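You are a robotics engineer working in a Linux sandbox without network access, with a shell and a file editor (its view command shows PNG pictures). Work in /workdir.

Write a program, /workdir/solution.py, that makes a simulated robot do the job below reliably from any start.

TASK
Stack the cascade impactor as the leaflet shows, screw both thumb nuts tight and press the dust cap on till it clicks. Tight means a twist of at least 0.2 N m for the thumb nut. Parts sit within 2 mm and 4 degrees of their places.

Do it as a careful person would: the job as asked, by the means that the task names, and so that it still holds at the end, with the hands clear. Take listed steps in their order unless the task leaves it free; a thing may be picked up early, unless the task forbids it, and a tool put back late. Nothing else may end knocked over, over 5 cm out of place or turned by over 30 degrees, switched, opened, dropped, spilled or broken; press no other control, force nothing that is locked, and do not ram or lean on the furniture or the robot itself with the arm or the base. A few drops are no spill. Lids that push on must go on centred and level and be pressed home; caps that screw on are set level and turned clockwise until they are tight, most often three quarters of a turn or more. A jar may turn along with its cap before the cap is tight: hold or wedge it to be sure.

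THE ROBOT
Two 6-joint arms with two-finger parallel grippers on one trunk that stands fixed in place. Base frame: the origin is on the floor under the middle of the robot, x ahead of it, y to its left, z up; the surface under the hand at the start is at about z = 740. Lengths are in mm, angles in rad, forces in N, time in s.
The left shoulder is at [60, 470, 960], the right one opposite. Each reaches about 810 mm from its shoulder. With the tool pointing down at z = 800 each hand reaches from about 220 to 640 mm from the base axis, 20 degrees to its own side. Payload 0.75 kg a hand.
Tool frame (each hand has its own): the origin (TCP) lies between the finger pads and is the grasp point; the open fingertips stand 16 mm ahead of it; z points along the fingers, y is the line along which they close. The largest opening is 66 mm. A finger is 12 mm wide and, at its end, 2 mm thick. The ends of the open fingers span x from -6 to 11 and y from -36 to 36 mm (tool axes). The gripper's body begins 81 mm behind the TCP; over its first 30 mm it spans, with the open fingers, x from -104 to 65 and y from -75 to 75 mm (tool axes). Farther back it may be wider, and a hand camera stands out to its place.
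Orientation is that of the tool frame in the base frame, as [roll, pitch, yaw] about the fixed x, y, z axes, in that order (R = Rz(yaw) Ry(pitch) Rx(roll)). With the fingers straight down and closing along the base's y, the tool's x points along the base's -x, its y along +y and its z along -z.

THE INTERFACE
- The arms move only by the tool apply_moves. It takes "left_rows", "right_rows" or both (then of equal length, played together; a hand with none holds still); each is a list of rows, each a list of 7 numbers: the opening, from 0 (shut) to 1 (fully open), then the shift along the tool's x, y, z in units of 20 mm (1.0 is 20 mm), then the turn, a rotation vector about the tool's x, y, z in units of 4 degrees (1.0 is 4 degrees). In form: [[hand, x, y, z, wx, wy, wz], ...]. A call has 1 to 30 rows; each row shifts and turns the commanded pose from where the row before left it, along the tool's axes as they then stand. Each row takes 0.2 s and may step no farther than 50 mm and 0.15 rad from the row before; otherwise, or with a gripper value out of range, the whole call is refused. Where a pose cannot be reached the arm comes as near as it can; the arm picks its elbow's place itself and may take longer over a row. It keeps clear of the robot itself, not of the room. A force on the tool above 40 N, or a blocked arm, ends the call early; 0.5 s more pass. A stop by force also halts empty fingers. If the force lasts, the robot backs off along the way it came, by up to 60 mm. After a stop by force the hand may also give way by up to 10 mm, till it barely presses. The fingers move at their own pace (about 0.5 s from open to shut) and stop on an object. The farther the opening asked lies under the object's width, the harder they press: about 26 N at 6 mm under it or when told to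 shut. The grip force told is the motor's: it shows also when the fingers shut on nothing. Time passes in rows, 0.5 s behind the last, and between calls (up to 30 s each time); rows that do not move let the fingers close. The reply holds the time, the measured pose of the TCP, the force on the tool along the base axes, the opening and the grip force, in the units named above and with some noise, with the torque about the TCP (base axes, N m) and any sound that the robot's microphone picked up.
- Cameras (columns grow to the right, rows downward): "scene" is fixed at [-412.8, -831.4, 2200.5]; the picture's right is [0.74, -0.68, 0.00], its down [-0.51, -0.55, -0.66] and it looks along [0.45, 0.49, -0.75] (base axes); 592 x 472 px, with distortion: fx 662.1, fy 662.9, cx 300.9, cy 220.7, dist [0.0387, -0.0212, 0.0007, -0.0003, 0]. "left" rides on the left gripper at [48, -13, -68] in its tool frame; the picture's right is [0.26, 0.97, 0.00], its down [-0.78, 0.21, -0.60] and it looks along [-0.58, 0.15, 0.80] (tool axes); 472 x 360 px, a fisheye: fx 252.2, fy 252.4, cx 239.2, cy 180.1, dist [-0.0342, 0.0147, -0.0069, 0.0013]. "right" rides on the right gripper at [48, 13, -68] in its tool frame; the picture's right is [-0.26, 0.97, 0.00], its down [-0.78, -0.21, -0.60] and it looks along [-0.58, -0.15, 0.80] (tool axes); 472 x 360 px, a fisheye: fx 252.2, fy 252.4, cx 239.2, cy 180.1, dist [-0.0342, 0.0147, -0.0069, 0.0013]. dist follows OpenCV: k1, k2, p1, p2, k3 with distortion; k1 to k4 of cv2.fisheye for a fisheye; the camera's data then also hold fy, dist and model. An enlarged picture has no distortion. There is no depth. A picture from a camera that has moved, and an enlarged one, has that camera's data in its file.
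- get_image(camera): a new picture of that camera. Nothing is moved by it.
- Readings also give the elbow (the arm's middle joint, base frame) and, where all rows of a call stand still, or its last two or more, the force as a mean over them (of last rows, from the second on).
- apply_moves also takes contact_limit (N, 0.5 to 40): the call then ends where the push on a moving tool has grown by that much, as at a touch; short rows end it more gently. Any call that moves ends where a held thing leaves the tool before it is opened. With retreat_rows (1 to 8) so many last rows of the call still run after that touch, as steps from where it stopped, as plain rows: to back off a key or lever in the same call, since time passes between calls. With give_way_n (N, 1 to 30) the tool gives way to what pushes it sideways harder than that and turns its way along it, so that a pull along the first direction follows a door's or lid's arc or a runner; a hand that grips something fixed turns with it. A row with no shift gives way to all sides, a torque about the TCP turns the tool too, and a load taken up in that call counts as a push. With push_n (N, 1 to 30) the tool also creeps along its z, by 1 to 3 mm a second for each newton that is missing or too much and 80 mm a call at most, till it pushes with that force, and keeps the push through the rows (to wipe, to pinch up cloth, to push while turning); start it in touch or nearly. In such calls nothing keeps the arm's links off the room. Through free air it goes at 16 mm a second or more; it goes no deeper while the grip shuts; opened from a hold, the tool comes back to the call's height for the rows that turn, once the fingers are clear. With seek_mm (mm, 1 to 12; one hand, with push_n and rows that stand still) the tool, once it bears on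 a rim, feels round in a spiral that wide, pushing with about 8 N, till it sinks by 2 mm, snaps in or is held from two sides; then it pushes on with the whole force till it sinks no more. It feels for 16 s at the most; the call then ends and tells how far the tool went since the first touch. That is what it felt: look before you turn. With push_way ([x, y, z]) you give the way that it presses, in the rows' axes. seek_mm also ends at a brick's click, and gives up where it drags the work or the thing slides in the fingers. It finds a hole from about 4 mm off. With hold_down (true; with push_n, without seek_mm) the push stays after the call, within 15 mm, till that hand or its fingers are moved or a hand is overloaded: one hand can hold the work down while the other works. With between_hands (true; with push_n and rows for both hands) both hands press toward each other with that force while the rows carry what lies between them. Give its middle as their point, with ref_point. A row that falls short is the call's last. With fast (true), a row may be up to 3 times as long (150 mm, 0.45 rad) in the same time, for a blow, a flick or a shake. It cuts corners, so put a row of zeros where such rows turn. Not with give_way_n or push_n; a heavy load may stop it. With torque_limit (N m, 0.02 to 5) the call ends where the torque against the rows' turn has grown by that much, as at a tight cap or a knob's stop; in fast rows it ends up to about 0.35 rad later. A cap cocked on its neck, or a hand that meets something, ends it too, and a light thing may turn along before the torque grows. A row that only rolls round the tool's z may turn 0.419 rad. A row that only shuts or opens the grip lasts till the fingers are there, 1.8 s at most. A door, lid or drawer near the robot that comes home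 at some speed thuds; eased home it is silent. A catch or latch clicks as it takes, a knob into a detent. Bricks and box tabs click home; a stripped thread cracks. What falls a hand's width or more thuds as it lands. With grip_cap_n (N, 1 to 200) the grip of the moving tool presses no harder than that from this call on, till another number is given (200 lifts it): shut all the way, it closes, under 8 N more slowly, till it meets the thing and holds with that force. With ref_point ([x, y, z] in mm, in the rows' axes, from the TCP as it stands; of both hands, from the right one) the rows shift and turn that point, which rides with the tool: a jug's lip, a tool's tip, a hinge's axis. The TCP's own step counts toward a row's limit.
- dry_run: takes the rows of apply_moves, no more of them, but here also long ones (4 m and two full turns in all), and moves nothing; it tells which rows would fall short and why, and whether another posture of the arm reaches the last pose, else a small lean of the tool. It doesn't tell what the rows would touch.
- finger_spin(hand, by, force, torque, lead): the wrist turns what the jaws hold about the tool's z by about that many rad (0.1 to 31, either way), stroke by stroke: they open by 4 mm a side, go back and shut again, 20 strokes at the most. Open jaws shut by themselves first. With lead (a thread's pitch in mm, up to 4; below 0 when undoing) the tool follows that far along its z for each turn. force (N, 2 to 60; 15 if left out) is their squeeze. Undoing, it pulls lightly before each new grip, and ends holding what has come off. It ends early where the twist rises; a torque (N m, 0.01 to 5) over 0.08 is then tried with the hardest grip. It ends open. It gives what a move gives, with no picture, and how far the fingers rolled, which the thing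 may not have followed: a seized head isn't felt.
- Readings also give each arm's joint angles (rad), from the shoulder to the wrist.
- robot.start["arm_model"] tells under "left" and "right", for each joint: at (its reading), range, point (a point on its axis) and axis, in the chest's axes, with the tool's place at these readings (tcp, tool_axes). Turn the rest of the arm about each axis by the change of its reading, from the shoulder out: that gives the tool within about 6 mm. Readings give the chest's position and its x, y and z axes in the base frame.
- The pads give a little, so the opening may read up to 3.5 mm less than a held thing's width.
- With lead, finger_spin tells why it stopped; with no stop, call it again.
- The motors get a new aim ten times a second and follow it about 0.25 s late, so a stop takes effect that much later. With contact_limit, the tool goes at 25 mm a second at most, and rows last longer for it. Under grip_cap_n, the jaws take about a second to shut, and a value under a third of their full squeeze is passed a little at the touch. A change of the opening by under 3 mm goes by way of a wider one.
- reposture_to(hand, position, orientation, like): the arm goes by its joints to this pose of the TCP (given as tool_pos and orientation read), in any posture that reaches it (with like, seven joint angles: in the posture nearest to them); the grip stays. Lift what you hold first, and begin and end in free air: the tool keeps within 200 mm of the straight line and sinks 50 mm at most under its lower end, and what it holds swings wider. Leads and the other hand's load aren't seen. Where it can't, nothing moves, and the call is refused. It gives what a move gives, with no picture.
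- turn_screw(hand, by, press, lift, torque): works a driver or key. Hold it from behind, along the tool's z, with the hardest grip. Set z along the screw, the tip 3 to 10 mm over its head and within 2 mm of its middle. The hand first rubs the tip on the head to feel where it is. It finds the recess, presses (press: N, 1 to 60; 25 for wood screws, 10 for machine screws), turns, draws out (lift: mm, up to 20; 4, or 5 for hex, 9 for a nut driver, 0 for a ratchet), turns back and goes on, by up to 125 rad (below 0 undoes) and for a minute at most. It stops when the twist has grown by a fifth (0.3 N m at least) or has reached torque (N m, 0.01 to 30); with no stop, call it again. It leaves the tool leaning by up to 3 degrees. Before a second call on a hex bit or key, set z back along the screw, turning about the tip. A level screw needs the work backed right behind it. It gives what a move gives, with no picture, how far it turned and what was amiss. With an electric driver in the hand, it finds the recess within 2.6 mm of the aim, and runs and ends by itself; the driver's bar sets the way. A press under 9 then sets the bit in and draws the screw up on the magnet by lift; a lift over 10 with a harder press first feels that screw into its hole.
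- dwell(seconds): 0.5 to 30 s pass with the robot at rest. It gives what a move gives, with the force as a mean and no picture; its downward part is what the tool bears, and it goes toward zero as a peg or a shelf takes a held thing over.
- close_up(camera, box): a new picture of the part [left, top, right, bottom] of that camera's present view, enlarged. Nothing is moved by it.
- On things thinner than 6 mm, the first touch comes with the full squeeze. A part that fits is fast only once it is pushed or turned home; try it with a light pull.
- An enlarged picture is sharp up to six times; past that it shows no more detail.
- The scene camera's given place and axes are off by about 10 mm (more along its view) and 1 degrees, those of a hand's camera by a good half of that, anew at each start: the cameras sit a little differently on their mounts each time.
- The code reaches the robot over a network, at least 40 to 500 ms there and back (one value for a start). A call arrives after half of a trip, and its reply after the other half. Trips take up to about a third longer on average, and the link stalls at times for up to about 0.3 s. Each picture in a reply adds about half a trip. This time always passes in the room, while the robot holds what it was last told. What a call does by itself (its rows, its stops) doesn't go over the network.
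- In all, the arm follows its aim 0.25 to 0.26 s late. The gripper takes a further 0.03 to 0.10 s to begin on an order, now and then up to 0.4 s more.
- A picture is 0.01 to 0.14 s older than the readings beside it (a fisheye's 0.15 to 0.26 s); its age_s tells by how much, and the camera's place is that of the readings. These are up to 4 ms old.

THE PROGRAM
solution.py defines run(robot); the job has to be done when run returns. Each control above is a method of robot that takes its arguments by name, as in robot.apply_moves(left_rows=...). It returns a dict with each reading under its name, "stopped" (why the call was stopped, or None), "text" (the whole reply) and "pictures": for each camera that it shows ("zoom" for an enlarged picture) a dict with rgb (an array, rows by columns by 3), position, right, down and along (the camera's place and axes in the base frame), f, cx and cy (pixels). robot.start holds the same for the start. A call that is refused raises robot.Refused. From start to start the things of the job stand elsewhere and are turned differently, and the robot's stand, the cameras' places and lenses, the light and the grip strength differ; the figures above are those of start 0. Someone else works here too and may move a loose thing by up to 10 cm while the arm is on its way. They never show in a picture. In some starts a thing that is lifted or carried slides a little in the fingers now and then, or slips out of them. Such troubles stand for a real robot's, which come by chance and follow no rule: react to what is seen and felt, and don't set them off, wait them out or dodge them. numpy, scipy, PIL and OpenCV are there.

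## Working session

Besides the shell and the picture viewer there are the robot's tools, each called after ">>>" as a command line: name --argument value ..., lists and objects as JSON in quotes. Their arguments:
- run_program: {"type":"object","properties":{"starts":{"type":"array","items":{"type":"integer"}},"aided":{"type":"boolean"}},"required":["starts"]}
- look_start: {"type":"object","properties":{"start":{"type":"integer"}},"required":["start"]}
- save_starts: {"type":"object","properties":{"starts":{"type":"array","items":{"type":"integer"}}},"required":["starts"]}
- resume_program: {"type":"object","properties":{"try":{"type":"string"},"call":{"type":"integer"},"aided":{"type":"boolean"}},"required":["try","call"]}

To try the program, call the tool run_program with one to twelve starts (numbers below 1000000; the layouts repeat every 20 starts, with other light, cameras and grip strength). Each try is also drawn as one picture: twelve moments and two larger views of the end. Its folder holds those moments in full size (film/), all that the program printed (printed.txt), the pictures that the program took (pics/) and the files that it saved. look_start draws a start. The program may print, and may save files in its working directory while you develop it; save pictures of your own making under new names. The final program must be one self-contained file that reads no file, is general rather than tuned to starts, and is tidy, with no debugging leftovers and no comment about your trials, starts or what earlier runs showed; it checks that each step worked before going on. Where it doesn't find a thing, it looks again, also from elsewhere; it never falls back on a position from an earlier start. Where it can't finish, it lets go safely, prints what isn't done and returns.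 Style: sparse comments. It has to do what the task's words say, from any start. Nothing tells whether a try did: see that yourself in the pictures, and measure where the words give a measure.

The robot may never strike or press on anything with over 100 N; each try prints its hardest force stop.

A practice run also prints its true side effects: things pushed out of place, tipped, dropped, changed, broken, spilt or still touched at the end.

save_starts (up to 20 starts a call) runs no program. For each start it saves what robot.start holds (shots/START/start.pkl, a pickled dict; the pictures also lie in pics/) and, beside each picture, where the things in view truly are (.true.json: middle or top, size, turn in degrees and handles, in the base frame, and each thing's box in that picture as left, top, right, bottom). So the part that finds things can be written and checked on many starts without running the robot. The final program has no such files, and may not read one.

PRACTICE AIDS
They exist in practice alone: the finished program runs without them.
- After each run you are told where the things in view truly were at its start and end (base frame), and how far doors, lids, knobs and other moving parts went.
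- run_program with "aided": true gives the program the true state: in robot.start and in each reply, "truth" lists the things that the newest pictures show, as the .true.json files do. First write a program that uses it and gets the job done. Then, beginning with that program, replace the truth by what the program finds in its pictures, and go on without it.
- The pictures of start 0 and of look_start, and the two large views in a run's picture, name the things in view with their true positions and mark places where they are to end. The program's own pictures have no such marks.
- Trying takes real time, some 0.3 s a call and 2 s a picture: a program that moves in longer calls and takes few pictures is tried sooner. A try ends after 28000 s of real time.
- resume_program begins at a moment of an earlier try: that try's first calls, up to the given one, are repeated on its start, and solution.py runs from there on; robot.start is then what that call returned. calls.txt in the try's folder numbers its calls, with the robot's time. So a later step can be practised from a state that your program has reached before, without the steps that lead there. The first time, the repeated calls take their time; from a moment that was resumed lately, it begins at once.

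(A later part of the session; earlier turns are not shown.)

```bash
cd /workdir; cat src/a_*.py src/b_*.py src/c_*.py src/d_*.py
```

```text
import numpy as np
from scipy.spatial.transform import Rotation

UP = np.array([0.0, 0.0, 1.0])


def rot(v):
    return Rotation.from_rotvec(v).as_matrix()


def rotvec(R):
    return Rotation.from_matrix(R).as_rotvec()


def unit(v):
    v = np.asarray(v, float)
    return v / np.maximum(np.linalg.norm(v, axis=-1, keepdims=True), 1e-12)


def frame(R=None, p=(0, 0, 0)):
    T = np.eye(4)
    if R is not None:
        T[:3, :3] = R
    T[:3, 3] = p
    return T


def inv(T):
    return frame(T[:3, :3].T, -T[:3, :3].T @ T[:3, 3])


def apply(T, P):
    return np.asarray(P, float) @ T[:3, :3].T + T[:3, 3]
from a_geom import *
import cv2


class View:
    """A picture with its fisheye lens; points are in the camera's frame (x right, y down, z ahead)."""

    def __init__(self, pic):
        self.rgb = np.ascontiguousarray(pic['rgb'], np.uint8)
        self.h, self.w = self.rgb.shape[:2]
        self.f = np.array([pic['f'], pic['fy']], float)
        self.c = np.array([pic['cx'], pic['cy']], float)
        self.dist = np.array(pic['dist'], float)
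        self.pose = frame(np.c_[pic['right'], pic['down'], pic['along']], pic['position'])

    def stretch(self, angle):
        k, s = self.dist, angle * angle
        return 1 + s * (k[0] + s * (k[1] + s * (k[2] + s * k[3])))

    def project(self, P):
        r = np.maximum(np.hypot(P[..., 0], P[..., 1]), 1e-9)
        angle = np.minimum(np.arctan2(r, P[..., 2]), 1.6)
        return P[..., :2] * (angle * self.stretch(angle) / r)[..., None] * self.f + self.c

    def ray(self, uv):
        m = (uv - self.c) / self.f
        angle = r = max(np.linalg.norm(m), 1e-9)
        for _ in range(6):
            angle = r / self.stretch(angle)
        return np.r_[m / r * np.sin(angle), np.cos(angle)]

    def pixel(self, P):
        return self.project(apply(inv(self.pose), P))
from a_geom import *

UPPER_ARM, FOREARM, HAND_LENGTH = np.array([59.5, 0.0, 300.0]), 300.0, 199.8
Q_LOW = np.array([-3.05, -1.81, 0.035, -3.05, -1.83, -3.05])
Q_HIGH = np.array([3.05, 1.22, 3.10, 3.05, 2.19, 3.05])
SHOULDER = {'left': np.array([60.0, 470.0, 960.0]), 'right': np.array([60.0, -470.0, 960.0])}


def rot_y(a):
    c, s = np.cos(a), np.sin(a)
    return np.array([[c, 0, s], [0, 1, 0], [-s, 0, c]])


def rot_z(a):
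    c, s = np.cos(a), np.sin(a)
    return np.array([[c, -s, 0], [s, c, 0], [0, 0, 1]])


def leaning(heading, lean):
    """Tool axes with the fingers pointing `lean` off straight down, toward `heading`."""
    return rot_z(heading) @ rot_y(np.pi - lean)


def forward(side, q):
    R = rot_z(q[0]) @ rot_y(q[1])
    elbow = SHOULDER[side] + R @ UPPER_ARM
    R = R @ rot_y(q[2])
    wrist = elbow + FOREARM * R[:, 2]
    R = R @ rot_z(q[3]) @ rot_y(q[4]) @ rot_z(q[5])
    return frame(R, wrist + HAND_LENGTH * R[:, 2])


def elbow_of(side, q):
    return SHOULDER[side] + rot_z(q[0]) @ rot_y(q[1]) @ UPPER_ARM


def inverse(side, T, near=None, margin=0.0):
    """Joint angles for a tool pose (nearest to `near` if given), or None if out of reach."""
    w = T[:3, 3] - HAND_LENGTH * T[:3, 2] - SHOULDER[side]
    d, upper = np.linalg.norm(w), np.linalg.norm(UPPER_ARM)
    if not 120 < d < upper + FOREARM - 0.5 - 100 * margin:
        return None
    line = np.arctan2(np.hypot(w[0], w[1]), w[2])
    q0 = np.arctan2(w[1], w[0])
    q1 = line - np.arccos((upper**2 + d**2 - FOREARM**2) / (2 * upper * d)) - np.arctan2(UPPER_ARM[0], UPPER_ARM[2])
    pitch = line + np.arccos((FOREARM**2 + d**2 - upper**2) / (2 * FOREARM * d))
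    M = (rot_z(q0) @ rot_y(pitch)).T @ T[:3, :3]
    q = np.array([q0, q1, pitch - q1, np.arctan2(M[1, 2], M[0, 2]),
                  np.arccos(np.clip(M[2, 2], -1, 1)), np.arctan2(M[2, 1], -M[2, 0])])
    options = [q]
    if near is not None:
        options.append(q * [1, 1, 1, 1, -1, 1] - np.pi * np.sign(q) * [0, 0, 0, 1, 0, 1])
        options = [min(options, key=lambda o: np.abs(o - near).sum())]
    q = options[0]
    return q if np.all(q > Q_LOW + margin) and np.all(q < Q_HIGH - margin) else None


def joint_axes(side, q):
    """Each joint's axis and a point on it."""
    R = rot_z(q[0]) @ rot_y(q[1] + q[2])
    elbow = elbow_of(side, q)
    wrist = elbow + FOREARM * R[:, 2]
    W = R @ rot_z(q[3]) @ rot_y(q[4])
    return (np.array([UP, R[:, 1], R[:, 1], R[:, 2], W[:, 1], W[:, 2]]),
            np.array([SHOULDER[side], SHOULDER[side], elbow, wrist, wrist, wrist]))
from b_cam import *

SIGHT_STEPS = 0.6 * 1.3 ** np.arange(20)


def circle(x, y, z, r, weight=1.0):
    a = np.linspace(0, 2 * np.pi, int(16 + 2.6 * r), endpoint=False)
    c, s, o = np.cos(a), np.sin(a), np.ones_like(a)
    return np.c_[x + r * c, y + r * s, z * o, -s, c, 0 * o, weight * o]


def segment(a, b, weight=1.0, spacing=2.5):
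    a, b = np.array(a, float), np.array(b, float)
    n = int(max(2, np.linalg.norm(b - a) / spacing))
    t = (np.arange(n)[:, None] + 0.5) / n
    return np.c_[a + t * (b - a), np.tile(unit(b - a), (n, 1)), np.full(n, weight)]


def beyond(*excess):
    """Signed distance from a box, given by how far a point lies beyond each pair of its faces."""
    excess = np.array(excess)
    return np.linalg.norm(np.maximum(excess, 0), axis=0) + np.minimum(excess.max(0), 0)


def distance(solids, P):
    return np.min([s.distance(P) for s in solids], 0)


class Turned:
    """A solid of revolution: its profile (r, z) and the circles (r, z, weight) that show on it."""

    def __init__(self, profile, circles, at=(0, 0)):
        self.profile, self.at = np.array(profile, float), np.array(at, float)
        self.fixed = np.vstack([circle(*at, z, r, w) for r, z, w in circles])
        size = (self.profile.max(0) * 10).astype(int) + 5
        self.section = np.zeros(size[::-1], np.uint8)
        cv2.fillPoly(self.section, [np.round(self.profile * 10).astype(np.int32) + [0, 2]], 1)
        self.section = cv2.erode(self.section, np.ones((3, 3), np.uint8)).astype(bool)

    def edges(self, eye):
        out = [self.fixed]
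        d = eye[:2] - self.at
        for (r0, z0), (r1, z1) in zip(self.profile, self.profile[1:]):
            if r0 == r1 and z1 - z0 > 2.5 and np.linalg.norm(d) > r0 + 1:
                for s in (-1, 1):
                    a = np.arctan2(d[1], d[0]) + s * np.arccos(r0 / np.linalg.norm(d))
                    x, y = self.at + r0 * np.array([np.cos(a), np.sin(a)])
                    out.append(segment((x, y, z0), (x, y, z1), spacing=max(1.0, (z1 - z0) / 30)))
        return np.vstack(out)

    def hides(self, P, D, reach):
        Q = P[:, :2] - self.at
        nearest = -(Q * D[:, :2]).sum(1) / np.maximum((D[:, :2] ** 2).sum(1), 1e-6)
        t = np.c_[np.tile(SIGHT_STEPS, (len(P), 1)), np.maximum(nearest, 0.6)]
        t = np.minimum(t, reach[:, None])
        r = np.hypot(Q[:, :1] + t * D[:, :1], Q[:, 1:] + t * D[:, 1:2])
        rows = np.clip(np.round((P[:, 2:] + t * D[:, 2:]) * 10).astype(int) + 2, 0, len(self.section) - 1)
        return self.section[rows, np.minimum(np.round(r * 10).astype(int), self.section.shape[1] - 1)].any(1)

    def distance(self, P):
        r = np.linalg.norm(P[..., :2] - self.at, axis=-1)
        return np.min([beyond(r - max(r0, r1), np.abs(P[..., 2] - (z0 + z1) / 2) - (z1 - z0) / 2)
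                       for (r0, z0), (r1, z1) in zip(self.profile, self.profile[1:]) if z1 > z0], 0)


class Slab:
    """A flat bar on z = 0 with holes (x, r) along its middle."""

    def __init__(self, length, width, height, holes=()):
        self.half, self.height, self.holes = np.array([length, width]) / 2, height, holes
        corners = [self.half * s for s in ((1, 1), (-1, 1), (-1, -1), (1, -1))]
        out = []
        for a, b in zip(corners, corners[1:] + corners[:1]):
            out += [segment((*a, height), (*b, height)), segment((*a, 0), (*b, 0), 0.4),
                    segment((*a, 0), (*a, height), 0.7)]
        out += [circle(x, 0, height, r, 0.6) for x, r in holes]
        self.fixed = np.vstack(out)

    def edges(self, eye):
        return self.fixed

    def hides(self, P, D, reach):
        X = P[:, None] + np.minimum(SIGHT_STEPS, reach[:, None])[..., None] * D[:, None]
        inside = np.all(np.abs(X[..., :2]) < self.half - 0.1, -1) & (X[..., 2] > 0.1) & (X[..., 2] < self.height - 0.1)
        for x, r in self.holes:
            inside &= np.hypot(X[..., 0] - x, X[..., 1]) > r + 0.1
        return inside.any(1)

    def distance(self, P):
        x, y, z = np.moveaxis(np.abs(P - [0, 0, self.height / 2]), -1, 0)
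        return beyond(x - self.half[0], y - self.half[1], z - self.height / 2)


class Placed:
    """Solids set at a pose within a larger assembly."""

    def __init__(self, solids, pose):
        self.solids, self.pose, self.back = solids, pose, inv(pose)
        self.fixed = np.vstack([apply(pose, s.fixed[:, :3]) for s in solids])

    def edges(self, eye):
        E = np.vstack([s.edges(apply(self.back, eye)) for s in self.solids])
        return np.c_[apply(self.pose, E[:, :3]), E[:, 3:6] @ self.pose[:3, :3].T, E[:, 6]]

    def hides(self, P, D, reach):
        return np.any([s.hides(apply(self.back, P), D @ self.pose[:3, :3], reach) for s in self.solids], 0)

    def distance(self, P):
        return distance(self.solids, apply(self.back, P))


FINGERTIP = 15.6
# Sections of a finger: distance from the tip, x from and to, y from and to (beyond half the gap).
FINGER = np.array([[0, -1.2, 8.6, 0, 2], [14, -6.2, 11.5, 1.4, 8.2], [28, -11.2, 14.4, 2.8, 14.3],
                   [45, -17.2, 18, 4.5, 21.8], [52, -20.5, 21, 5, 25], [58, -24, 26, 5.3, 27],
                   [68, -29, 29.5, 6.3, 28.5], [76, -27, 27, 7, 29], [90, -21, 21, 7, 29]])


class Fingers:
    """Both fingers in the tool's frame."""

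    def __init__(self, gap):
        self.half = max(gap, 0) / 2

    def corner(self, section, x, y, side):
        row = FINGER[section]
        return row[1 + x], side * (self.half + row[3 + y]), FINGERTIP - row[0]

    def sections(self, side):
        return np.array([[self.corner(k, x, y, side) for x in (0, 1) for y in (0, 1)] for k in range(len(FINGER))])

    def edges(self, eye):
        lines = (((0, 1, 0), (0, 0, 0)), ((0, 0, 0), (3, 0, 0)), ((0, 1, 1), (2, 1, 1)))
        return np.vstack([segment(self.corner(*a, side), self.corner(*b, side), spacing=1.0)
                          for side in (-1, 1) for a, b in lines])

    def hides(self, P, D, reach):
        return np.zeros(len(P), bool)


class SolidFingers(Fingers):
    def hides(self, P, D, reach):
        t = np.maximum(reach[:, None] - np.arange(15, 125, 3.0), 0)
        X = P[:, None] + t[..., None] * D[:, None]
        s, y = FINGERTIP - X[..., 2], np.abs(X[..., 1]) - self.half
        x0, x1, y0, y1 = (np.interp(s, FINGER[:, 0], FINGER[:, k]) for k in range(1, 5))
        return ((s > -1) & (X[..., 0] > x0 - 1) & (X[..., 0] < x1 + 1) & (y > y0 - 0.3) & (y < y1 + 1)).any(1)


def unhidden(solids, P, eye):
    reach = np.linalg.norm(eye - P, axis=1)
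    D = (eye - P) / reach[:, None]
    return ~np.any([s.hides(P, D, reach) for s in solids], 0)


def ring(h, marks=()):
    return [Turned([*UNDERSIDE, (24.5, SPIGOT), (25, SPIGOT + 0.5), (25, h - 0.5),
                    (24.5, h), (22.2, h), (21, h - 1.2), (21, h - 5.5), (0, h - 5.5)],
                   [(24.9, h - 0.4, 1), (24.9, SPIGOT + 0.4, 0.7), (22.2, h, 0.5), (21, h - 1.2, 0.5),
                    (21, h - 5.5, 0.3), *[(r, h - 5.5, 1) for r in marks], *UNDER_CIRCLES])]


SPIGOT, CUP_TOP, TUBE_TOP = 5.0, 40.0, 201.0
UNDERSIDE = [(0, 0), (19.5, 0), (20.5, 1), (20.5, SPIGOT)]
UNDER_CIRCLES = [(17, 0, 1.5), (19.6, 0, 0.7), (20.6, SPIGOT - 0.1, 0.3)]
ROD_OFFSET, ROD_SHOULDER, ROD_TOP = 48.0, 169.0, 189.0
RODS = [Turned([(0, 14), (6.5, 14), (6.5, ROD_SHOULDER), (3.9, ROD_SHOULDER), (3.9, ROD_TOP - 1), (3, ROD_TOP),
                (0, ROD_TOP)], [(6.5, 14, 1), (6.5, ROD_SHOULDER, 1), (3.3, ROD_TOP, 1)], (s * ROD_OFFSET, 0))
        for s in (-1, 1)]
SLAB = Slab(139.8, 89.8, 13.6)
SHAPES = {
    'filter': ring(16, [18]),
    'plate': ring(16, [13.5]),
    'stage': ring(19),
    'cone': [Turned([*UNDERSIDE, (25, SPIGOT), (25, 14.2), (19, 17.5), (13, 20.7), (7, 24), (7, 54), (6, 55), (0, 55)],
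                    [(25, SPIGOT, 0.7), (25, 14.2, 1), (6.7, 54.3, 1), *UNDER_CIRCLES])],
    'nut': [Turned([(4.3, 0), (7.9, 0), (7.9, 5.8), (13.4, 5.8), (13.4, 14.2), (12.6, 15), (4.3, 15)],
                   [(12.8, 14.96, 1), (4.3, 15, 1.5), (13.4, 6.1, 0.7), (8, 5.7, 0.5), (7.9, 0, 1), (4.8, 0, 2.5)])],
    'cap': [Turned([(0, 11), (7.2, 11), (7.2, 0), (10, 0), (10, 13.8), (8.8, 15), (0, 15)],
                   [(7.1, 10.9, 1), (7.4, 0, 1), (10, 0, 1), (9.8, 14.2, 0.7), (9.2, 15.1, 0.4)])],
    'yoke': [Slab(124, 26, 9, [(-ROD_OFFSET, 5.5), (0, 8.7), (ROD_OFFSET, 5.5)])],
    'base': [SLAB,
             Turned([(0, 13), (25, 13), (25, CUP_TOP - 0.5), (24.5, CUP_TOP), (22.2, CUP_TOP), (21, CUP_TOP - 1.2),
                     (21, CUP_TOP - 5.5), (0, CUP_TOP - 5.5)],
                    [(25, 14, 1), (24.9, CUP_TOP - 0.4, 1), (21.3, CUP_TOP - 1, 0.3)]), *RODS],
}
```

```bash
cd /workdir; cat src/e_*.py src/f_*.py
```

```text
from d_shapes import *
from collections import namedtuple

Fit = namedtuple('Fit', 'pose information slope match shown points')


def sample(image, uv):
    uv = np.asarray(uv, np.float32)
    flat = uv.reshape(-1, uv.shape[-2], 2)
    out = cv2.remap(image, flat[..., 0], flat[..., 1], cv2.INTER_LINEAR, borderMode=cv2.BORDER_REPLICATE)
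    return out.reshape(uv.shape[:-1] + image.shape[2:])


def nudge(T, d):
    return frame(rot(d[3:]) @ T[:3, :3], T[:3, 3] + d[:3])


def difference(A, B):
    return np.r_[A[:3, 3] - B[:3, 3], rotvec(A[:3, :3] @ B[:3, :3].T)]


def spread(shift, turn):
    return np.diag(np.square(np.r_[np.broadcast_to(shift, 3), np.broadcast_to(turn, 3)]))


class EdgeView(View):
    """A picture prepared for laying models over its edges."""

    def __init__(self, pic):
        super().__init__(pic)
        self.smooth = cv2.GaussianBlur(self.rgb.astype(np.float32), (0, 0), 0.7)
        tone = np.log(self.smooth + 25)
        gx, gy = cv2.Sobel(tone, -1, 1, 0) / 8, cv2.Sobel(tone, -1, 0, 1) / 8
        power = (gx * gx + gy * gy).sum(-1)
        self.grain = np.dstack([(gx * gx - gy * gy).sum(-1), 2 * (gx * gy).sum(-1)]) / (power + 0.004)[..., None]
        self.inside = np.zeros((self.h, self.w), np.uint8)
        self.inside[3:-3, 3:-3] = 1
        v, u = np.mgrid[:self.h, :self.w]
        self.inside[np.hypot(u - self.c[0], v - self.c[1]) > 0.98 * self.f[0]] = 0
        self.grain *= self.inside[..., None]
        self.blockers = []

    def shows(self, uv):
        k = np.round(uv).astype(int)
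        return self.inside[np.clip(k[..., 1], 0, self.h - 1), np.clip(k[..., 0], 0, self.w - 1)] > 0

    def model_edges(self, solids, T):
        """The edge points of a model that this picture can show, and their share of all that face it."""
        eye = apply(inv(T), self.pose[:3, 3])
        E = np.vstack([s.edges(eye) for s in solids])
        E = E[unhidden(solids, E[:, :3], eye)]
        whole = max(E[:, 6].sum(), 1)
        P = apply(inv(self.pose) @ T, E[:, :3])
        E = E[self.shows(self.project(P)) & (P[:, 2] > 10)]
        for others, B in self.blockers:
            to_blocker = inv(self.pose @ B) @ T
            E = E[unhidden(others, apply(to_blocker, E[:, :3]), apply(to_blocker, eye))]
        return E, E[:, 6].sum() / whole

    def trace(self, E, T):
        """Pixels and unit normals of model edges."""
        M = inv(self.pose) @ T
        uv = self.project(apply(M, E[:, :3]))
        along = self.project(apply(M, E[:, :3] + 0.2 * E[:, 3:6])) - uv
        return uv, unit(along[:, ::-1] * [1, -1])

    def overlays(self, solids, T, reach, scales=(1.0,)):
        """For each scale, how well the model meets the picture's edges at every shift of up to `reach` pixels."""
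        E = self.model_edges(solids, T)[0]
        E = E[::len(E) // 150 + 1]
        uv, n = self.trace(E, T)
        origin = self.pixel(T[:3, 3])
        wanted = (np.c_[n[:, 0] ** 2 - n[:, 1] ** 2, 2 * n[:, 0] * n[:, 1]] * E[:, 6:]).astype(np.float32)
        pad = 2 * reach + 1
        grain = cv2.copyMakeBorder(self.grain, pad, pad, pad, pad, cv2.BORDER_CONSTANT)
        windows = np.lib.stride_tricks.sliding_window_view(grain, (pad, pad), (0, 1))
        for scale in scales:
            k = np.round(origin + (uv - origin) * scale).astype(int) + pad - reach
            k = np.clip(k, 0, [self.w + pad, self.h + pad])
            yield np.einsum('ncvu,nc->vu', windows[k[:, 1], k[:, 0]], wanted) / float(E[:, 6].sum() + 5)

    def search(self, solids, T, reach, scales=(1.0,)):
        """Slides the model over the picture; gives the best score and the pose moved there."""
        scores = np.array(list(self.overlays(solids, T, reach, scales)))
        k, v, u = np.unravel_index(scores.argmax(), scores.shape)
        far = np.linalg.norm(T[:3, 3] - self.pose[:3, 3]) / scales[k]
        sight = self.ray(self.pixel(T[:3, 3]) + [u - reach, v - reach])
        return scores.max(), frame(T[:3, :3], apply(self.pose, sight * far))

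    def nearest_edges(self, uv, n, width):
        steps = np.arange(-int(5 * width) - 3, int(5 * width) + 4) * 0.5
        line = sample(self.smooth, uv[:, None] + steps[:, None] * n[:, None])
        rise = line[:, 2:] - line[:, :-2]
        level = line[:, 2:-2] + 25
        a, b, c = (np.linalg.norm(r / level, axis=-1) for r in (rise[:, :-2], rise[:, 1:-1], rise[:, 2:]))
        place = steps[2:-2] + 0.25 * (a - c) / np.minimum(a - 2 * b + c, -1e-6)
        strength = np.where((b >= a) & (b > c), b * b / (b * b + 0.004), 0)
        pick = np.arange(len(uv)), (strength * np.sqrt(b) * np.exp(-0.5 * (steps[2:-2] / width) ** 2)).argmax(1)
        offset = np.clip(place[pick], steps[0], steps[-1])
        g = unit(sample(self.grain, uv + offset[:, None] * n))
        aligned = g[:, 0] * (n[:, 0] ** 2 - n[:, 1] ** 2) + g[:, 1] * 2 * n[:, 0] * n[:, 1]
        return offset, strength[pick] * np.clip(2 * aligned - 0.8, 0, 1)

    def fit(self, solids, T, slack, prior=None, widths=(2.5, 1.5, 1, 1)):
        """Refines a pose on the edges; slack is the covariance of the prior pose (base axes)."""
        prior = T if prior is None else prior
        pull = np.linalg.inv(slack)
        for k, width in enumerate(widths):
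            if k % 2 == 0:
                E, shown = self.model_edges(solids, T)
            if len(E) < 15:
                return Fit(T, np.zeros((6, 6)), np.zeros(6), 0.0, 0.0, 0)
            uv, n = self.trace(E, T)
            offset, strength = self.nearest_edges(uv, n, width)
            arm = E[:, :3] @ T[:3, :3].T
            G = np.stack([((self.pixel(arm + T[:3, 3] + 0.1 * e) - uv) * n).sum(1) * 10 for e in np.eye(3)], 1)
            J = np.c_[G, np.cross(arm, G)]
            miss = offset
            for _ in range(4):
                w = E[:, 6] * strength / (1 + (miss / (0.6 * width)) ** 2) ** 2
                H = (J * w[:, None]).T @ J
                step = np.linalg.solve(H + pull, J.T @ (w * offset) + pull @ difference(prior, T))
                miss = offset - J @ step
            T = nudge(T, step)
        met = E[:, 6] * np.minimum(2 * strength, 1) * np.exp(-0.5 * (miss / width) ** 2)
        return Fit(T, H, J.T @ (w * miss), met.sum() / E[:, 6].sum(), shown, len(E))


def search_jointly(views, solids, turns, point, span):
    """For each of these orientations, the place near a point that suits all pictures best; best first."""
    places = point + np.mgrid[-15:16, -15:16, -15:16].reshape(3, -1).T * span / 15
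    shifts = [np.round(view.pixel(places) - view.pixel(point)).astype(int) for view in views]
    found = []
    for R in turns:
        total = 0
        for view, shift in zip(views, shifts):
            reach = int(np.abs(shift).max())
            scores = cv2.GaussianBlur(next(view.overlays(solids, frame(R, point), reach)), (0, 0), 0.7 + span / 20)
            total = total + scores[shift[:, 1] + reach, shift[:, 0] + reach]
        found.append((total.max(), frame(R, places[total.argmax()])))
    return [T for _, T in sorted(found, key=lambda f: -f[0])]


def fit_jointly(views, solids, T):
    """Refines a pose on several pictures at once; gives the mean match and the pose."""
    for width in (4, 3, 2, 1.5, 1.5, 1):
        fits = [view.fit(solids, T, spread(0.6 * width, 0.012 * width**2), widths=(width, width)) for view in views]
        weights = [np.linalg.solve(np.eye(6) + f.information @ spread(0.5, 0.01), f.information) for f in fits]
        pull = sum(w @ difference(f.pose, T) for w, f in zip(weights, fits))
        T = nudge(T, np.linalg.solve(sum(weights) + 0.01 * np.eye(6), pull))
    return sum(f.match * f.shown for f in fits) / sum(f.shown + 0.05 for f in fits), T
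from e_fit import *
from c_kin import *

TABLE = 740.0
LEAFLET_HALF_WIDTH, LEAFLET_HEIGHT, LEAFLET_LEAN = 210.0, 296.0, np.radians(15)
CELL = 2.0
GRID_X, GRID_Y = np.arange(150, 780, CELL), np.arange(-640, 640, CELL)
GRID = np.stack(np.meshgrid(GRID_X, GRID_Y, indexing='ij'), -1)
# Hue range (degrees) and saturation range in log colour ratios, balanced on the mat.
HUES = {'mat': (185, 255, 0.09, 0.25), 'green': (202, 240, 0.25, 9), 'teal': (160, 200, 0.2, 9),
        'blue': (100, 155, 0.25, 9), 'purple': (40, 90, 0.2, 9), 'red': (340, 380, 0.28, 9),
        'orange': (300, 335, 0.4, 9), 'yellow': (255, 300, 0.23, 9), 'beige': (272, 320, 0.09, 0.23)}


class Plan:
    """A picture laid flat on the table, with each cell sorted by colour."""

    def __init__(self, view, height=12.0):
        uv = view.pixel(np.dstack([GRID, np.full(GRID.shape[:2], TABLE + height)]))
        eye = view.pose[:3, 3]
        self.seen = view.shows(uv) & (sample(view.uncovered, uv) > 0)
        self.seen &= np.linalg.norm(GRID - eye[:2], axis=-1) < 1.5 * (eye[2] - TABLE)
        tone = np.log(sample(view.smooth, uv) + 6)
        tint, light = tone[..., ::2] - tone[..., 1:2], tone.max(-1)
        mat_tint, mat_light = np.array([-0.17, -0.12]), 5.0
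        for width in (0.11, 0.06, 0.04):
            like = self.seen & (np.linalg.norm(tint - mat_tint, axis=-1) < width)
            if like.sum() > 200:
                mat_tint, mat_light = np.median(tint[like], 0), np.median(light[like])
        tint = tint - mat_tint - [0.125, 0.105]
        hue, vivid = np.degrees(np.arctan2(tint[..., 1], tint[..., 0])), np.linalg.norm(tint, axis=-1)
        self.colour = {name: self.seen & ((hue - a) % 360 < b - a) & (vivid > low) & (vivid <= high)
                       for name, (a, b, low, high) in HUES.items()}
        dark = light < mat_light - 0.7
        self.colour['black'] = self.seen & dark & (vivid < 0.2)
        self.colour['grey'] = self.seen & ~dark & (vivid < 0.09)

    def spots(self, zones):
        """Places where every zone (colours, inner and outer radius, share wanted) is met, best first."""
        masks = [np.any([self.colour[c] for c in zone[0].split()], 0) for zone in zones]
        reach = int(zones[0][2] / CELL) * 2 + 1
        score = 1.0 * (cv2.blur(masks[0] * 1.0, (reach, reach)) > 0.1)
        for mask, (_, inner, outer, share) in zip(masks, zones):
            k = np.arange(60)
            radii = np.sqrt(np.linspace(inner**2, outer**2, len(k))) / CELL
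            i, j = np.nonzero(score)
            probes = (np.clip(i[:, None] + np.round(radii * np.cos(2.4 * k)).astype(int), 0, len(GRID_X) - 1),
                      np.clip(j[:, None] + np.round(radii * np.sin(2.4 * k)).astype(int), 0, len(GRID_Y) - 1))
            seen = self.seen[probes].mean(1)
            found = mask[probes].mean(1) / (seen + 0.05)
            score[i, j] *= np.where((found > share) & (seen > 0.55), found, 0)
        score = cv2.GaussianBlur(score, (0, 0), 1.5)
        out = []
        while score.max() > 0.005 and len(out) < 6:
            out.append(GRID[np.unravel_index(score.argmax(), score.shape)])
            score[np.linalg.norm(GRID - out[-1], axis=-1) < 30] = 0
        return out

    def bars(self):
        """Middles and directions of long teal patches."""
        count, labels = cv2.connectedComponents(self.colour['teal'].astype(np.uint8))
        out = []
        for k in np.flatnonzero(np.bincount(labels.ravel(), minlength=count) * CELL**2 > 1500):
            if k:
                middle, size, angle = cv2.minAreaRect(GRID[labels == k].astype(np.float32))
                if 105 < max(size) < 150 and min(size) < 45:
                    out.append((np.array(middle), np.radians(angle + 90 * (size[1] > size[0]))))
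        return out


def bare_patches(plans, template, yaws):
    """Poses at which a template fits the parts of the mat that all pictures show hidden, best first."""
    mat = sum(p.colour['mat'] * 1.0 for p in plans) / np.clip(sum(p.seen * 1.0 for p in plans), 1, 3)
    mat = np.minimum(mat, 1).astype(np.float32)
    x, y = np.mgrid[-65:66, -145:146] * CELL
    kernels = [template(x * np.cos(yaw) + y * np.sin(yaw), y * np.cos(yaw) - x * np.sin(yaw)) for yaw in yaws]
    scores = np.array([cv2.filter2D(mat, -1, k.astype(np.float32), borderType=cv2.BORDER_CONSTANT) for k in kernels])
    while True:
        k, i, j = np.unravel_index(scores.argmax(), scores.shape)
        yield frame(rot_z(yaws[k]), (*GRID[i, j], TABLE))
        scores[:, np.linalg.norm(GRID - GRID[i, j], axis=-1) < 60] = -np.inf


def leaflet_template(x, y):
    under = (x > 0) & (x < 80) & (np.abs(y) < LEAFLET_HALF_WIDTH)
    around = (x > -25) & (x < 80) & (np.abs(y) < LEAFLET_HALF_WIDTH + 70)
    return around - 2.0 * under


def slab_template(x, y):
    outside = beyond(np.abs(x) - SLAB.half[0], np.abs(y) - SLAB.half[1])
    return (outside < 14) - 1.7 * (outside < 0)


Kind = namedtuple('Kind', 'solids count zones radius height width tip_height')


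def stage(colour):
    return Kind(SHAPES['stage'], 1, [(colour, 0, 14, 0.6), (colour, 16, 23, 0.6), ('mat', 34, 42, 0.35)], 25, 19, 50, 6.5)


KINDS = {
    'red stage': stage('red'), 'blue stage': stage('blue'), 'yellow stage': stage('yellow'),
    'filter holder': Kind(SHAPES['filter'], 1, [('purple', 19, 25, 0.5), ('mat', 34, 42, 0.35)], 25, 16, 50, 5.5),
    'green stage': stage('green'),
    'yoke bar': Kind(SHAPES['yoke'], 1, [('teal', 0, 13, 0.5)], 63, 9, 26, 2.0),
    'dust cap': Kind(SHAPES['cap'], 1, [('orange', 0, 8, 0.6), ('mat', 20, 27, 0.45)], 10, 15, 20, 4.0),
    'base': Kind(SHAPES['base'], 1, None, 84, ROD_TOP, 0, 0),
    'inlet cone': Kind(SHAPES['cone'], 1, [('black', 0, 23, 0.6), ('mat', 34, 42, 0.35)], 25, 55, 50, 5.0),
    'collection plate': Kind(SHAPES['plate'], 4, [('beige', 0, 10, 0.5), ('grey black', 16, 24, 0.3),
                                                  ('mat', 34, 42, 0.35)], 25, 16, 50, 5.5),
    'thumb nut': Kind(SHAPES['nut'], 2, [('yellow beige', 6, 12, 0.5), ('mat', 21, 28, 0.5)], 13.5, 15, 27, 5.0),
}
LANDMARKS = ('red stage', 'blue stage', 'yellow stage', 'green stage', 'filter holder', 'yoke bar')
```

```bash
cd /workdir; cat src/g_*.py
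```

```text
from f_colour import *
import itertools
from harness import note  # dev

# Per arm: joint offsets, sag under weight, the root's pose, the hand's pose, and what is left over nearby.
ARM_ERRORS = np.r_[[0.05] * 6, [0.003, 0.006, 0.015, 0.015], [5.0] * 3, [0.012] * 3, [1.0] * 3, [0.006] * 3,
                   [0.5] * 3, [0.002] * 3]
LEFT_OVER = slice(22, 28)
RIGID, PLAY = spread(0.1, 0.001), spread((0.6, 0.6, 0.3), (0.005, 0.005, 0.012))


def weight_torques(side, q):
    axes, points = joint_axes(side, q)
    loads = ((7.8, 0.3 * points[1] + 0.7 * points[2], 2), (7.4, (points[2] + points[3]) / 2, 3),
             (7.8, points[3] + 80 * axes[5], 6))
    torques = np.zeros(6)
    for weight, place, joints in loads:
        lever = place - points[:joints]
        torques[:joints] += weight * (axes[:joints, 1] * lever[:, 0] - axes[:joints, 0] * lever[:, 1]) / 1000
    return torques


def camera_mount(side):
    s = 1 if side == 'right' else -1
    axes = [[-0.256 * s, -0.7757, -0.577], [0.9667, -0.2053 * s, -0.1528 * s], [0, -0.5967, 0.8024]]
    return frame(rot(rotvec(axes)), [47.7, 12.65 * s, -68.3])


def grounded(fit, view):
    """A fit slid along its line of sight onto the table."""
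    eye, point = view.pose[:3, 3], fit.pose[:3, 3]
    return fit._replace(pose=frame(fit.pose[:3, :3], eye + (point - eye) * (TABLE - eye[2]) / (point[2] - eye[2])))


class Thing:
    def __init__(self, name, slot):
        self.name, self.slot = name, slot
        self.known, self.doubtful = False, False
        self.loose, self.built_in = True, False
        self.waist = (KINDS[name].tip_height + 5) * UP
        self.lay(0.0)

    def lay(self, tip, floor=0.0):
        """Takes the part to lie tipped about y and this high above the table, with its waist over its origin."""
        kind = KINDS[self.name]
        self.tip, self.floor, self.lie = tip, floor, np.eye(4)
        self.sideways = np.sin(tip) > 0.01
        if tip or floor:
            waist = rot_y(tip) @ self.waist
            rise = floor - Placed(kind.solids, frame(rot_y(tip))).fixed[:, 2].min()
            self.lie = frame(rot_y(tip), (-waist[0], 0, rise))
            solid = Placed(kind.solids, self.lie)
            kind = kind._replace(solids=[solid], radius=np.hypot(*solid.fixed[:, :2].T).max(),
                                 height=solid.fixed[:, 2].max(), tip_height=max(waist[2] + rise - 5, floor + 2))
        self.kind, self.solids = kind, list(kind.solids)

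    def yaws(self, step):
        span = 360 if self.sideways else 180 if self.name == 'yoke bar' else step
        return np.radians(np.arange(0, span, step))

    def turns(self):
        """Orientations that it may have after a fall."""
        if self.name == 'yoke bar':
            return [rot_z(yaw) @ rot_y(tip) for yaw in np.radians(range(0, 180, 4)) for tip in (-0.3, -0.15, 0, 0.15, 0.3)]
        return [rot_z(yaw) @ rot_y(tip) for tip in np.radians(range(0, 181, 15))
                for yaw in np.linspace(0, 2 * np.pi, int(24 * np.sin(tip)) + 1, endpoint=False)]


class World:
    """A Kalman filter over both arms' errors and the places of the things on the table."""

    def __init__(self):
        n = len(ARM_ERRORS)
        self.arm_slot = {'left': slice(0, n), 'right': slice(n, 2 * n)}
        names = [name for name, kind in KINDS.items() for _ in range(kind.count)]
        self.things = [Thing(name, slice(2 * n + 3 * k, 2 * n + 3 * k + 3)) for k, name in enumerate(names)]
        self.base = self.named('base')[0]
        self.rigid, self.rings, self.yoke = list(self.base.solids), [], []
        self.mount = {side: camera_mount(side) for side in SHOULDER}
        self.x = np.zeros(2 * n + 3 * len(names))
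        self.leaflet, self.plans = None, []
        self.loosen()

    def named(self, name):
        return [t for t in self.things if t.name == name]

    def on_table(self):
        return [t for t in self.things if t.known and t.loose]

    def build_in(self, part, place):
        placed = Placed(part.solids, frame(None, place))
        {'thumb nut': self.rigid, 'yoke bar': self.yoke}.get(part.name, self.rings).append(placed)
        self.base.solids.append(placed)
        part.built_in = True

    def room(self, thing, P):
        """How far these points are from all other things."""
        others = [distance(t.solids, apply(inv(self.pose(t)), P)) for t in self.on_table() if t is not thing]
        return np.min(others, 0, initial=np.inf)

    def loosen(self):
        self.P = np.diag(np.square(np.r_[ARM_ERRORS, ARM_ERRORS, [30, 30, 0.2] * len(self.things)]))
        self.last_q = {}

    def put(self, thing, T, doubt):
        k = thing.slot
        self.x[k], self.P[k], self.P[:, k] = (*T[:2, 3], np.arctan2(T[1, 0], T[0, 0])), 0, 0
        self.P[k, k] = np.diag(np.square([doubt, doubt, doubt / 100]))
        thing.known = True

    def unsettle(self, thing, doubt):
        self.P[thing.slot, thing.slot] += np.diag(np.square([doubt, doubt, doubt / 100]))

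    def pose(self, thing):
        x, y, yaw = self.x[thing.slot]
        return frame(rot_z(yaw), (x, y, TABLE))

    def ends(self, side, e):
        root = frame(None, SHOULDER[side]) @ frame(rot(e[13:16]), e[10:13]) @ frame(None, -SHOULDER[side])
        return root, frame(rot(e[19:22]), e[16:19])

    def bend(self, side, q, e):
        return e[:6] + np.r_[0, e[6:10], 0] * weight_torques(side, q)

    def tool(self, side, q, e=None):
        """The tool's true pose at these joint readings."""
        e = self.x[self.arm_slot[side]] if e is None else e
        root, hand = self.ends(side, e)
        return nudge(root @ forward(side, q + self.bend(side, q, e)) @ hand, e[LEFT_OVER])

    def camera(self, view):
        return self.tool(view.side, view.q) @ self.mount[view.side]

    def joints(self, side, T, near=None, margin=0.02):
        """The joint readings at which the tool truly has this pose."""
        e = self.x[self.arm_slot[side]]
        root, hand = self.ends(side, e)
        true = inverse(side, inv(root) @ nudge(T, -e[LEFT_OVER]) @ inv(hand), near)
        if true is None:
            return None
        q = true - self.bend(side, true - e[:6], e)
        straight = np.arctan2(UPPER_ARM[0], UPPER_ARM[2])
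        free = np.all(q > Q_LOW + margin) and np.all(q < Q_HIGH - margin)
        return q if free and min(q[2], true[2]) > straight + 0.1 + 2 * margin else None

    def enter(self, view):
        """Lets the left-over error fade with the way travelled since this arm's last picture."""
        side = view.side
        keep = np.exp(-np.linalg.norm(view.q - self.last_q.get(side, view.q + 9)) / 0.7)
        k = np.arange(len(self.x))[self.arm_slot[side]][LEFT_OVER]
        self.x[k] *= keep
        self.P[k] *= keep
        self.P[:, k] *= keep
        self.P[k, k] += (1.06 - keep**2) * ARM_ERRORS[LEFT_OVER] ** 2
        self.last_q[side] = view.q
        e = self.x[self.arm_slot[side]]
        T = self.tool(side, view.q)
        view.sway = np.stack([difference(self.tool(side, view.q, e + d), T) / d.sum()
                              for d in np.diag(ARM_ERRORS / 100)], 1)
        view.pose = T @ self.mount[side]

    def sensitivity(self, view, thing):
        """How the thing's seeming pose in this picture depends on the state."""
        lever = self.pose(thing)[:3, 3] - (view.pose @ inv(self.mount[view.side]))[:3, 3]
        A = np.zeros((6, len(self.x)))
        A[:, self.arm_slot[view.side]] = -np.r_[view.sway[:3] + np.cross(view.sway[3:].T, lever).T, view.sway[3:]]
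        A[[0, 1, 5], thing.slot] = np.eye(3)
        return A

    def block(self, view, thing, solids):
        """Tells the picture what may stand between its camera and these solids of a thing."""
        eye, goal = view.pose[:3, 3], self.pose(thing)[:3, 3]
        line = np.linspace(eye, goal, 15)
        rest = [s for s in thing.solids if s not in solids]
        view.blockers = view.carried + [(rest, inv(view.pose) @ self.pose(thing))] * bool(rest)
        for other in self.on_table():
            T = self.pose(other)
            low = line[line[:, 2] < TABLE + other.kind.height + 5]
            if other is not thing and np.linalg.norm(T[:2, 3] - eye[:2]) < np.linalg.norm((goal - eye)[:2]) + 30 and \
                    np.linalg.norm(low[:, :2] - T[:2, 3], axis=1).min() < other.kind.radius + thing.kind.radius:
                view.blockers.append((other.solids, inv(view.pose) @ T))

    def measure(self, view, thing, start=None, solids=None):
        """Fits a thing, or some of its solids, where it is expected or at `start`."""
        T, solids = self.pose(thing), solids or thing.solids
        self.block(view, thing, solids)
        A = self.sensitivity(view, thing)
        slack = A @ self.P @ A.T + spread(0.4, 0.004)
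        far = np.linalg.norm(T[:3, 3] - view.pose[:3, 3])
        if start is None:
            doubt = np.sqrt(np.linalg.eigvalsh(slack[:3, :3])[-1])
            start = T
            if doubt * view.f[0] / far > 0.8 and thing is not self.base:
                start = view.search(solids, T, int(np.clip(3 * doubt * view.f[0] / far, 3, 16)))[1]
        widths = (4, 3, 2, 1.5, 1, 1) if thing is self.base else (2.5, 1.5, 1, 1)
        return view.fit(solids, start, 2 * slack, T, widths)

    def absorb(self, view, thing, fit, floor=spread(0.15, 0.01)):
        """Takes a fit into the filter, unless it is poor or contradicts what is known."""
        if fit.match < 0.4 or (fit.points < 45 if thing is self.base else fit.shown < 0.5):
            return False
        A, floor = self.sensitivity(view, thing), floor.copy()
        sight = fit.pose[:3, 3] - view.pose[:3, 3]
        floor[:3, :3] += (np.outer(sight, sight) * (0.35 / thing.kind.radius) ** 2 + 0.2**2 * np.eye(3)) * (sight @ sight) / view.f[0] ** 2
        temper = np.linalg.inv(np.eye(6) + fit.information @ floor)
        H = temper @ fit.information
        b = H @ difference(fit.pose, self.pose(thing)) + temper @ fit.slope
        C = A @ self.P @ A.T
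        S = np.linalg.inv(np.eye(6) + H @ C)
        if (S @ b) @ (C + floor) @ (S @ b) > 40:
            return False
        gain = self.P @ A.T @ S
        self.x += gain @ b
        self.P -= gain @ H @ A @ self.P
        self.P = (self.P + self.P.T) / 2
        view.pose = self.camera(view)
        return True

    def confirm(self, view, thing):
        fit = self.measure(view, thing)
        if thing is not self.base:
            return self.absorb(view, thing, fit)
        # The parts on the base have play, so each group of them is fitted by itself.
        seen = inv(view.pose) @ fit.pose
        return any([self.absorb(view, thing, self.measure(view, thing, view.pose @ seen, solids), floor)
                    for solids, floor in ((self.rings, PLAY), (self.yoke, PLAY), (self.rigid, RIGID)) if solids])

    def candidates(self, view, plan, thing, slabs=()):
        """Fits of such a thing wherever the picture shows one standing on the table, best first."""
        view.blockers, is_base, fits = view.carried, thing is self.base, []
        if is_base:
            guesses = [[T @ frame(rot_z(turn)) for turn in (-0.04, 0, 0.04)] for T in slabs]
        elif thing.name == 'yoke bar':
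            guesses = [[frame(rot_z(yaw), (*p, TABLE))] for p, yaw in plan.bars()]
        else:
            guesses = [[frame(None, (*p, TABLE))] for p in plan.spots(thing.kind.zones)]
        for group in guesses:
            outline = thing.solids[:2]
            reach = int(8 * view.f[0] / np.linalg.norm(group[0][:3, 3] - view.pose[:3, 3]))
            T = max((view.search(outline, T, reach, (0.96, 1.0, 1.04)) for T in group), key=lambda found: found[0])[1]
            fit = view.fit(outline, T, spread(8.0, (0.02, 0.02, 0.1)))
            if is_base:
                fit = view.fit(thing.solids, fit.pose, spread(8.0, (0.02, 0.02, 0.1)), widths=(4, 3, 2, 1.5, 1, 1))
            if fit.match > 0.42 and fit.shown > 0.6:
                fits.append(fit)
        return sorted(fits, key=lambda fit: -fit.match)

    def anchor(self, view):
        """Ties a picture to the parts that are alone in their colour."""
        self.enter(view)
        plan, to_camera = Plan(view), inv(view.pose)
        found = [(thing, self.candidates(view, plan, thing)) for thing in self.things if thing.name in LANDMARKS]
        for thing, fits in sorted((f for f in found if f[1]), key=lambda f: -f[1][0].match):
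            T = view.pose @ to_camera @ fits[0].pose
            was_known = thing.known
            if not was_known:
                self.put(thing, T, 30.0)
            thing.known = self.absorb(view, thing, self.measure(view, thing, T)) or was_known

    def locate(self, views, things):
        """Puts each thing where most of these pictures show one of its kind that is not yet accounted for."""
        for view in views:
            view.pose = self.camera(view)
        plans = self.plans = [Plan(view) for view in views]
        sightings = {}
        yaws = self.x[self.base.slot][2] + np.radians(np.arange(-90, 90, 3))
        slabs = list(itertools.islice(bare_patches(plans, slab_template, yaws), 3))
        for thing in things:
            thing.known = False
        for thing in things:
            if thing.name not in sightings:
                sightings[thing.name] = [grounded(fit, view) for view, plan in zip(views, plans)
                                         for fit in self.candidates(view, plan, thing, slabs)]
            fits = [f for f in sightings[thing.name] if self.room(thing, f.pose[:3, 3] + 7 * UP) > 5]
            groups = [[g for g in fits if np.linalg.norm(g.pose[:2, 3] - f.pose[:2, 3]) < 12] for f in fits]
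            if groups:
                best = max(groups, key=lambda group: sum(f.match**3 for f in group))
                self.put(thing, max(best, key=lambda f: f.match**6 * f.information[0, 0]).pose, 5.0)

    def traces(self, thing):
        """Points where a fallen part may be: where it was located, and where the last tour showed its colours."""
        colours = ' '.join(zone[0] for zone in thing.kind.zones if zone[0] != 'mat').split()
        votes = sum(p.colour[c] * 1.0 for p in self.plans for c in colours) / sum(p.seen + 0.2 for p in self.plans)
        size = thing.kind.radius / CELL
        score = cv2.GaussianBlur(votes**2, (0, 0), 0.6 * size) - 1.5 * cv2.GaussianBlur(votes**2, (0, 0), 1.6 * size)
        points = [self.pose(thing)[:3, 3] + 15 * UP] * bool(thing.known)
        for _ in range(12):
            peak = np.r_[GRID[np.unravel_index(score.argmax(), score.shape)], TABLE + 15]
            score[np.linalg.norm(GRID - peak[:2], axis=-1) < thing.kind.radius + 10] = -np.inf
            others = [self.pose(t)[:3, 3] for t in self.on_table()]
            points += [peak] * all(np.linalg.norm((peak - other)[:2]) > 12 for other in others)
        return points[:3]

    def examine(self, views, thing, point):
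        """Finds from close pictures how a part lies near a point; tells whether it is there."""
        thing.lay(0.0)
        self.put(thing, frame(None, point), 5.0)
        solids = [Placed(thing.solids, frame(None, -thing.waist))]
        for view in views:
            view.pose = self.camera(view)
            self.block(view, thing, thing.solids)
        point = search_jointly(views, solids, thing.turns(), point, 22)[0][:3, 3]
        fits = [fit_jointly(views, solids, T) for T in search_jointly(views, solids, thing.turns(), point, 11)[:16]]
        match, T = max(fits, key=lambda fit: fit[0])
        note('examine', thing.name, T[:3, 3], [(round(np.degrees(np.arccos(min(P[2, 2], 1)))), round(np.degrees(np.arctan2(P[1, 2], P[0, 2]))), round(float(m), 2)) for m, P in sorted(fits, key=lambda f: -f[0])])  # dev
        thing.known = match > 0.42 and self.room(thing, apply(T, solids[0].fixed)).max() > 4
        if thing.known:
            ahead = unit((T[:3, 0] * np.copysign(1, -T[2, 0]) if thing.name == 'yoke bar' else T[:3, 2]) * [1, 1, 0])
            tip, floor = np.arctan2(ahead @ T[:3, 2], T[2, 2]), apply(T, solids[0].fixed)[:, 2].min() - TABLE
            level = np.sin(tip) < 0.04 + 1.5 / thing.kind.radius
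            thing.lay(np.pi * (tip > 1) if level else tip, floor * (floor > 4))
            self.put(thing, frame(rot_z(np.arctan2(ahead[1], ahead[0])), T[:3, 3]), 2.0)
            thing.doubtful = False
        return thing.known

    def survey(self, views):
        for view in views:
            self.anchor(view)
        self.locate(views, self.things)
        self.leaflet = next(bare_patches(self.plans, leaflet_template, np.radians(np.arange(-10, 11, 2))))
        self.loosen()
        for view in views:
            self.update(view)

    def review(self, views):
        """Finds anew the base and what these pictures do not show standing in its place."""
        for thing in self.things:
            self.unsettle(thing, 1.0)
            if thing.tip or thing.floor or thing.doubtful:
                thing.lay(0.0)
                thing.known, thing.doubtful = False, True
        base_known, self.base.known = self.base.known, False
        seen = [thing for view in views for thing in self.update(view)]
        lost = [thing for thing in self.things if thing.loose and seen.count(thing) < 2]
        note('review', [(t.name, seen.count(t)) for t in self.things if t.loose], 'lost', [t.name for t in lost])  # dev
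        self.locate(views, lost)
        found = []
        for view, thing in itertools.product(views, lost):
            thing.known = thing.known or thing in seen or (thing is self.base and base_known)
            if thing.known:
                self.enter(view)
                found += [thing] * self.confirm(view, thing)
        note('found', [(t.name, t.known, found.count(t), self.x[t.slot] * [1, 1, 57.3]) for t in lost])  # dev

    def update(self, view, first=()):
        """Refines the state on the nearest things in a picture; gives those that it shows where expected."""
        self.enter(view)
        far = {t: np.linalg.norm(self.pose(t)[:3, 3] - view.pose[:3, 3]) for t in self.on_table()}
        near = sorted((t for t in far if far[t] < 460), key=lambda t: (t not in first, far[t]))
        return [t for t in near if self.confirm(view, t)]

    def find_mount(self, views):
        """Where the camera truly sits on the hand, from the outline of the open fingers."""
        nominal, fits = camera_mount(views[0].side), []
        for view in views:
            view.pose, fingers = nominal, [Fingers(view.gap)]
            T = view.search(fingers, np.eye(4), 45, np.arange(0.84, 1.19, 0.02))[1]
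            fits.append(view.fit(fingers, T, spread(5.0, 0.006), np.eye(4)))
        best = max(f.match for f in fits)
        shift = np.median([difference(f.pose, np.eye(4)) for f in fits if f.match >= 0.9 * best], 0)
        self.mount[views[0].side] = inv(nudge(np.eye(4), shift)) @ nominal

    def mask_fingers(self, view):
        to_camera, gap = inv(self.mount[view.side]), view.gap
        view.blockers = view.carried = [([SolidFingers(gap)], to_camera)]
        covered = np.zeros((view.h, view.w), np.uint8)
        for side in (-1, 1):
            rings = Fingers(gap).sections(side)
            rings = np.concatenate([rings, (rings + rings[:, [1, 3, 0, 2]]) / 2], 1)
            for pair in zip(rings, rings[1:]):
                uv = view.project(apply(to_camera, np.vstack(pair)))
                cv2.fillConvexPoly(covered, cv2.convexHull(np.clip(uv, -3000, 3000).astype(np.int32)), 1)
        view.uncovered = 1 - cv2.dilate(covered, np.ones((7, 7), np.uint8))
```

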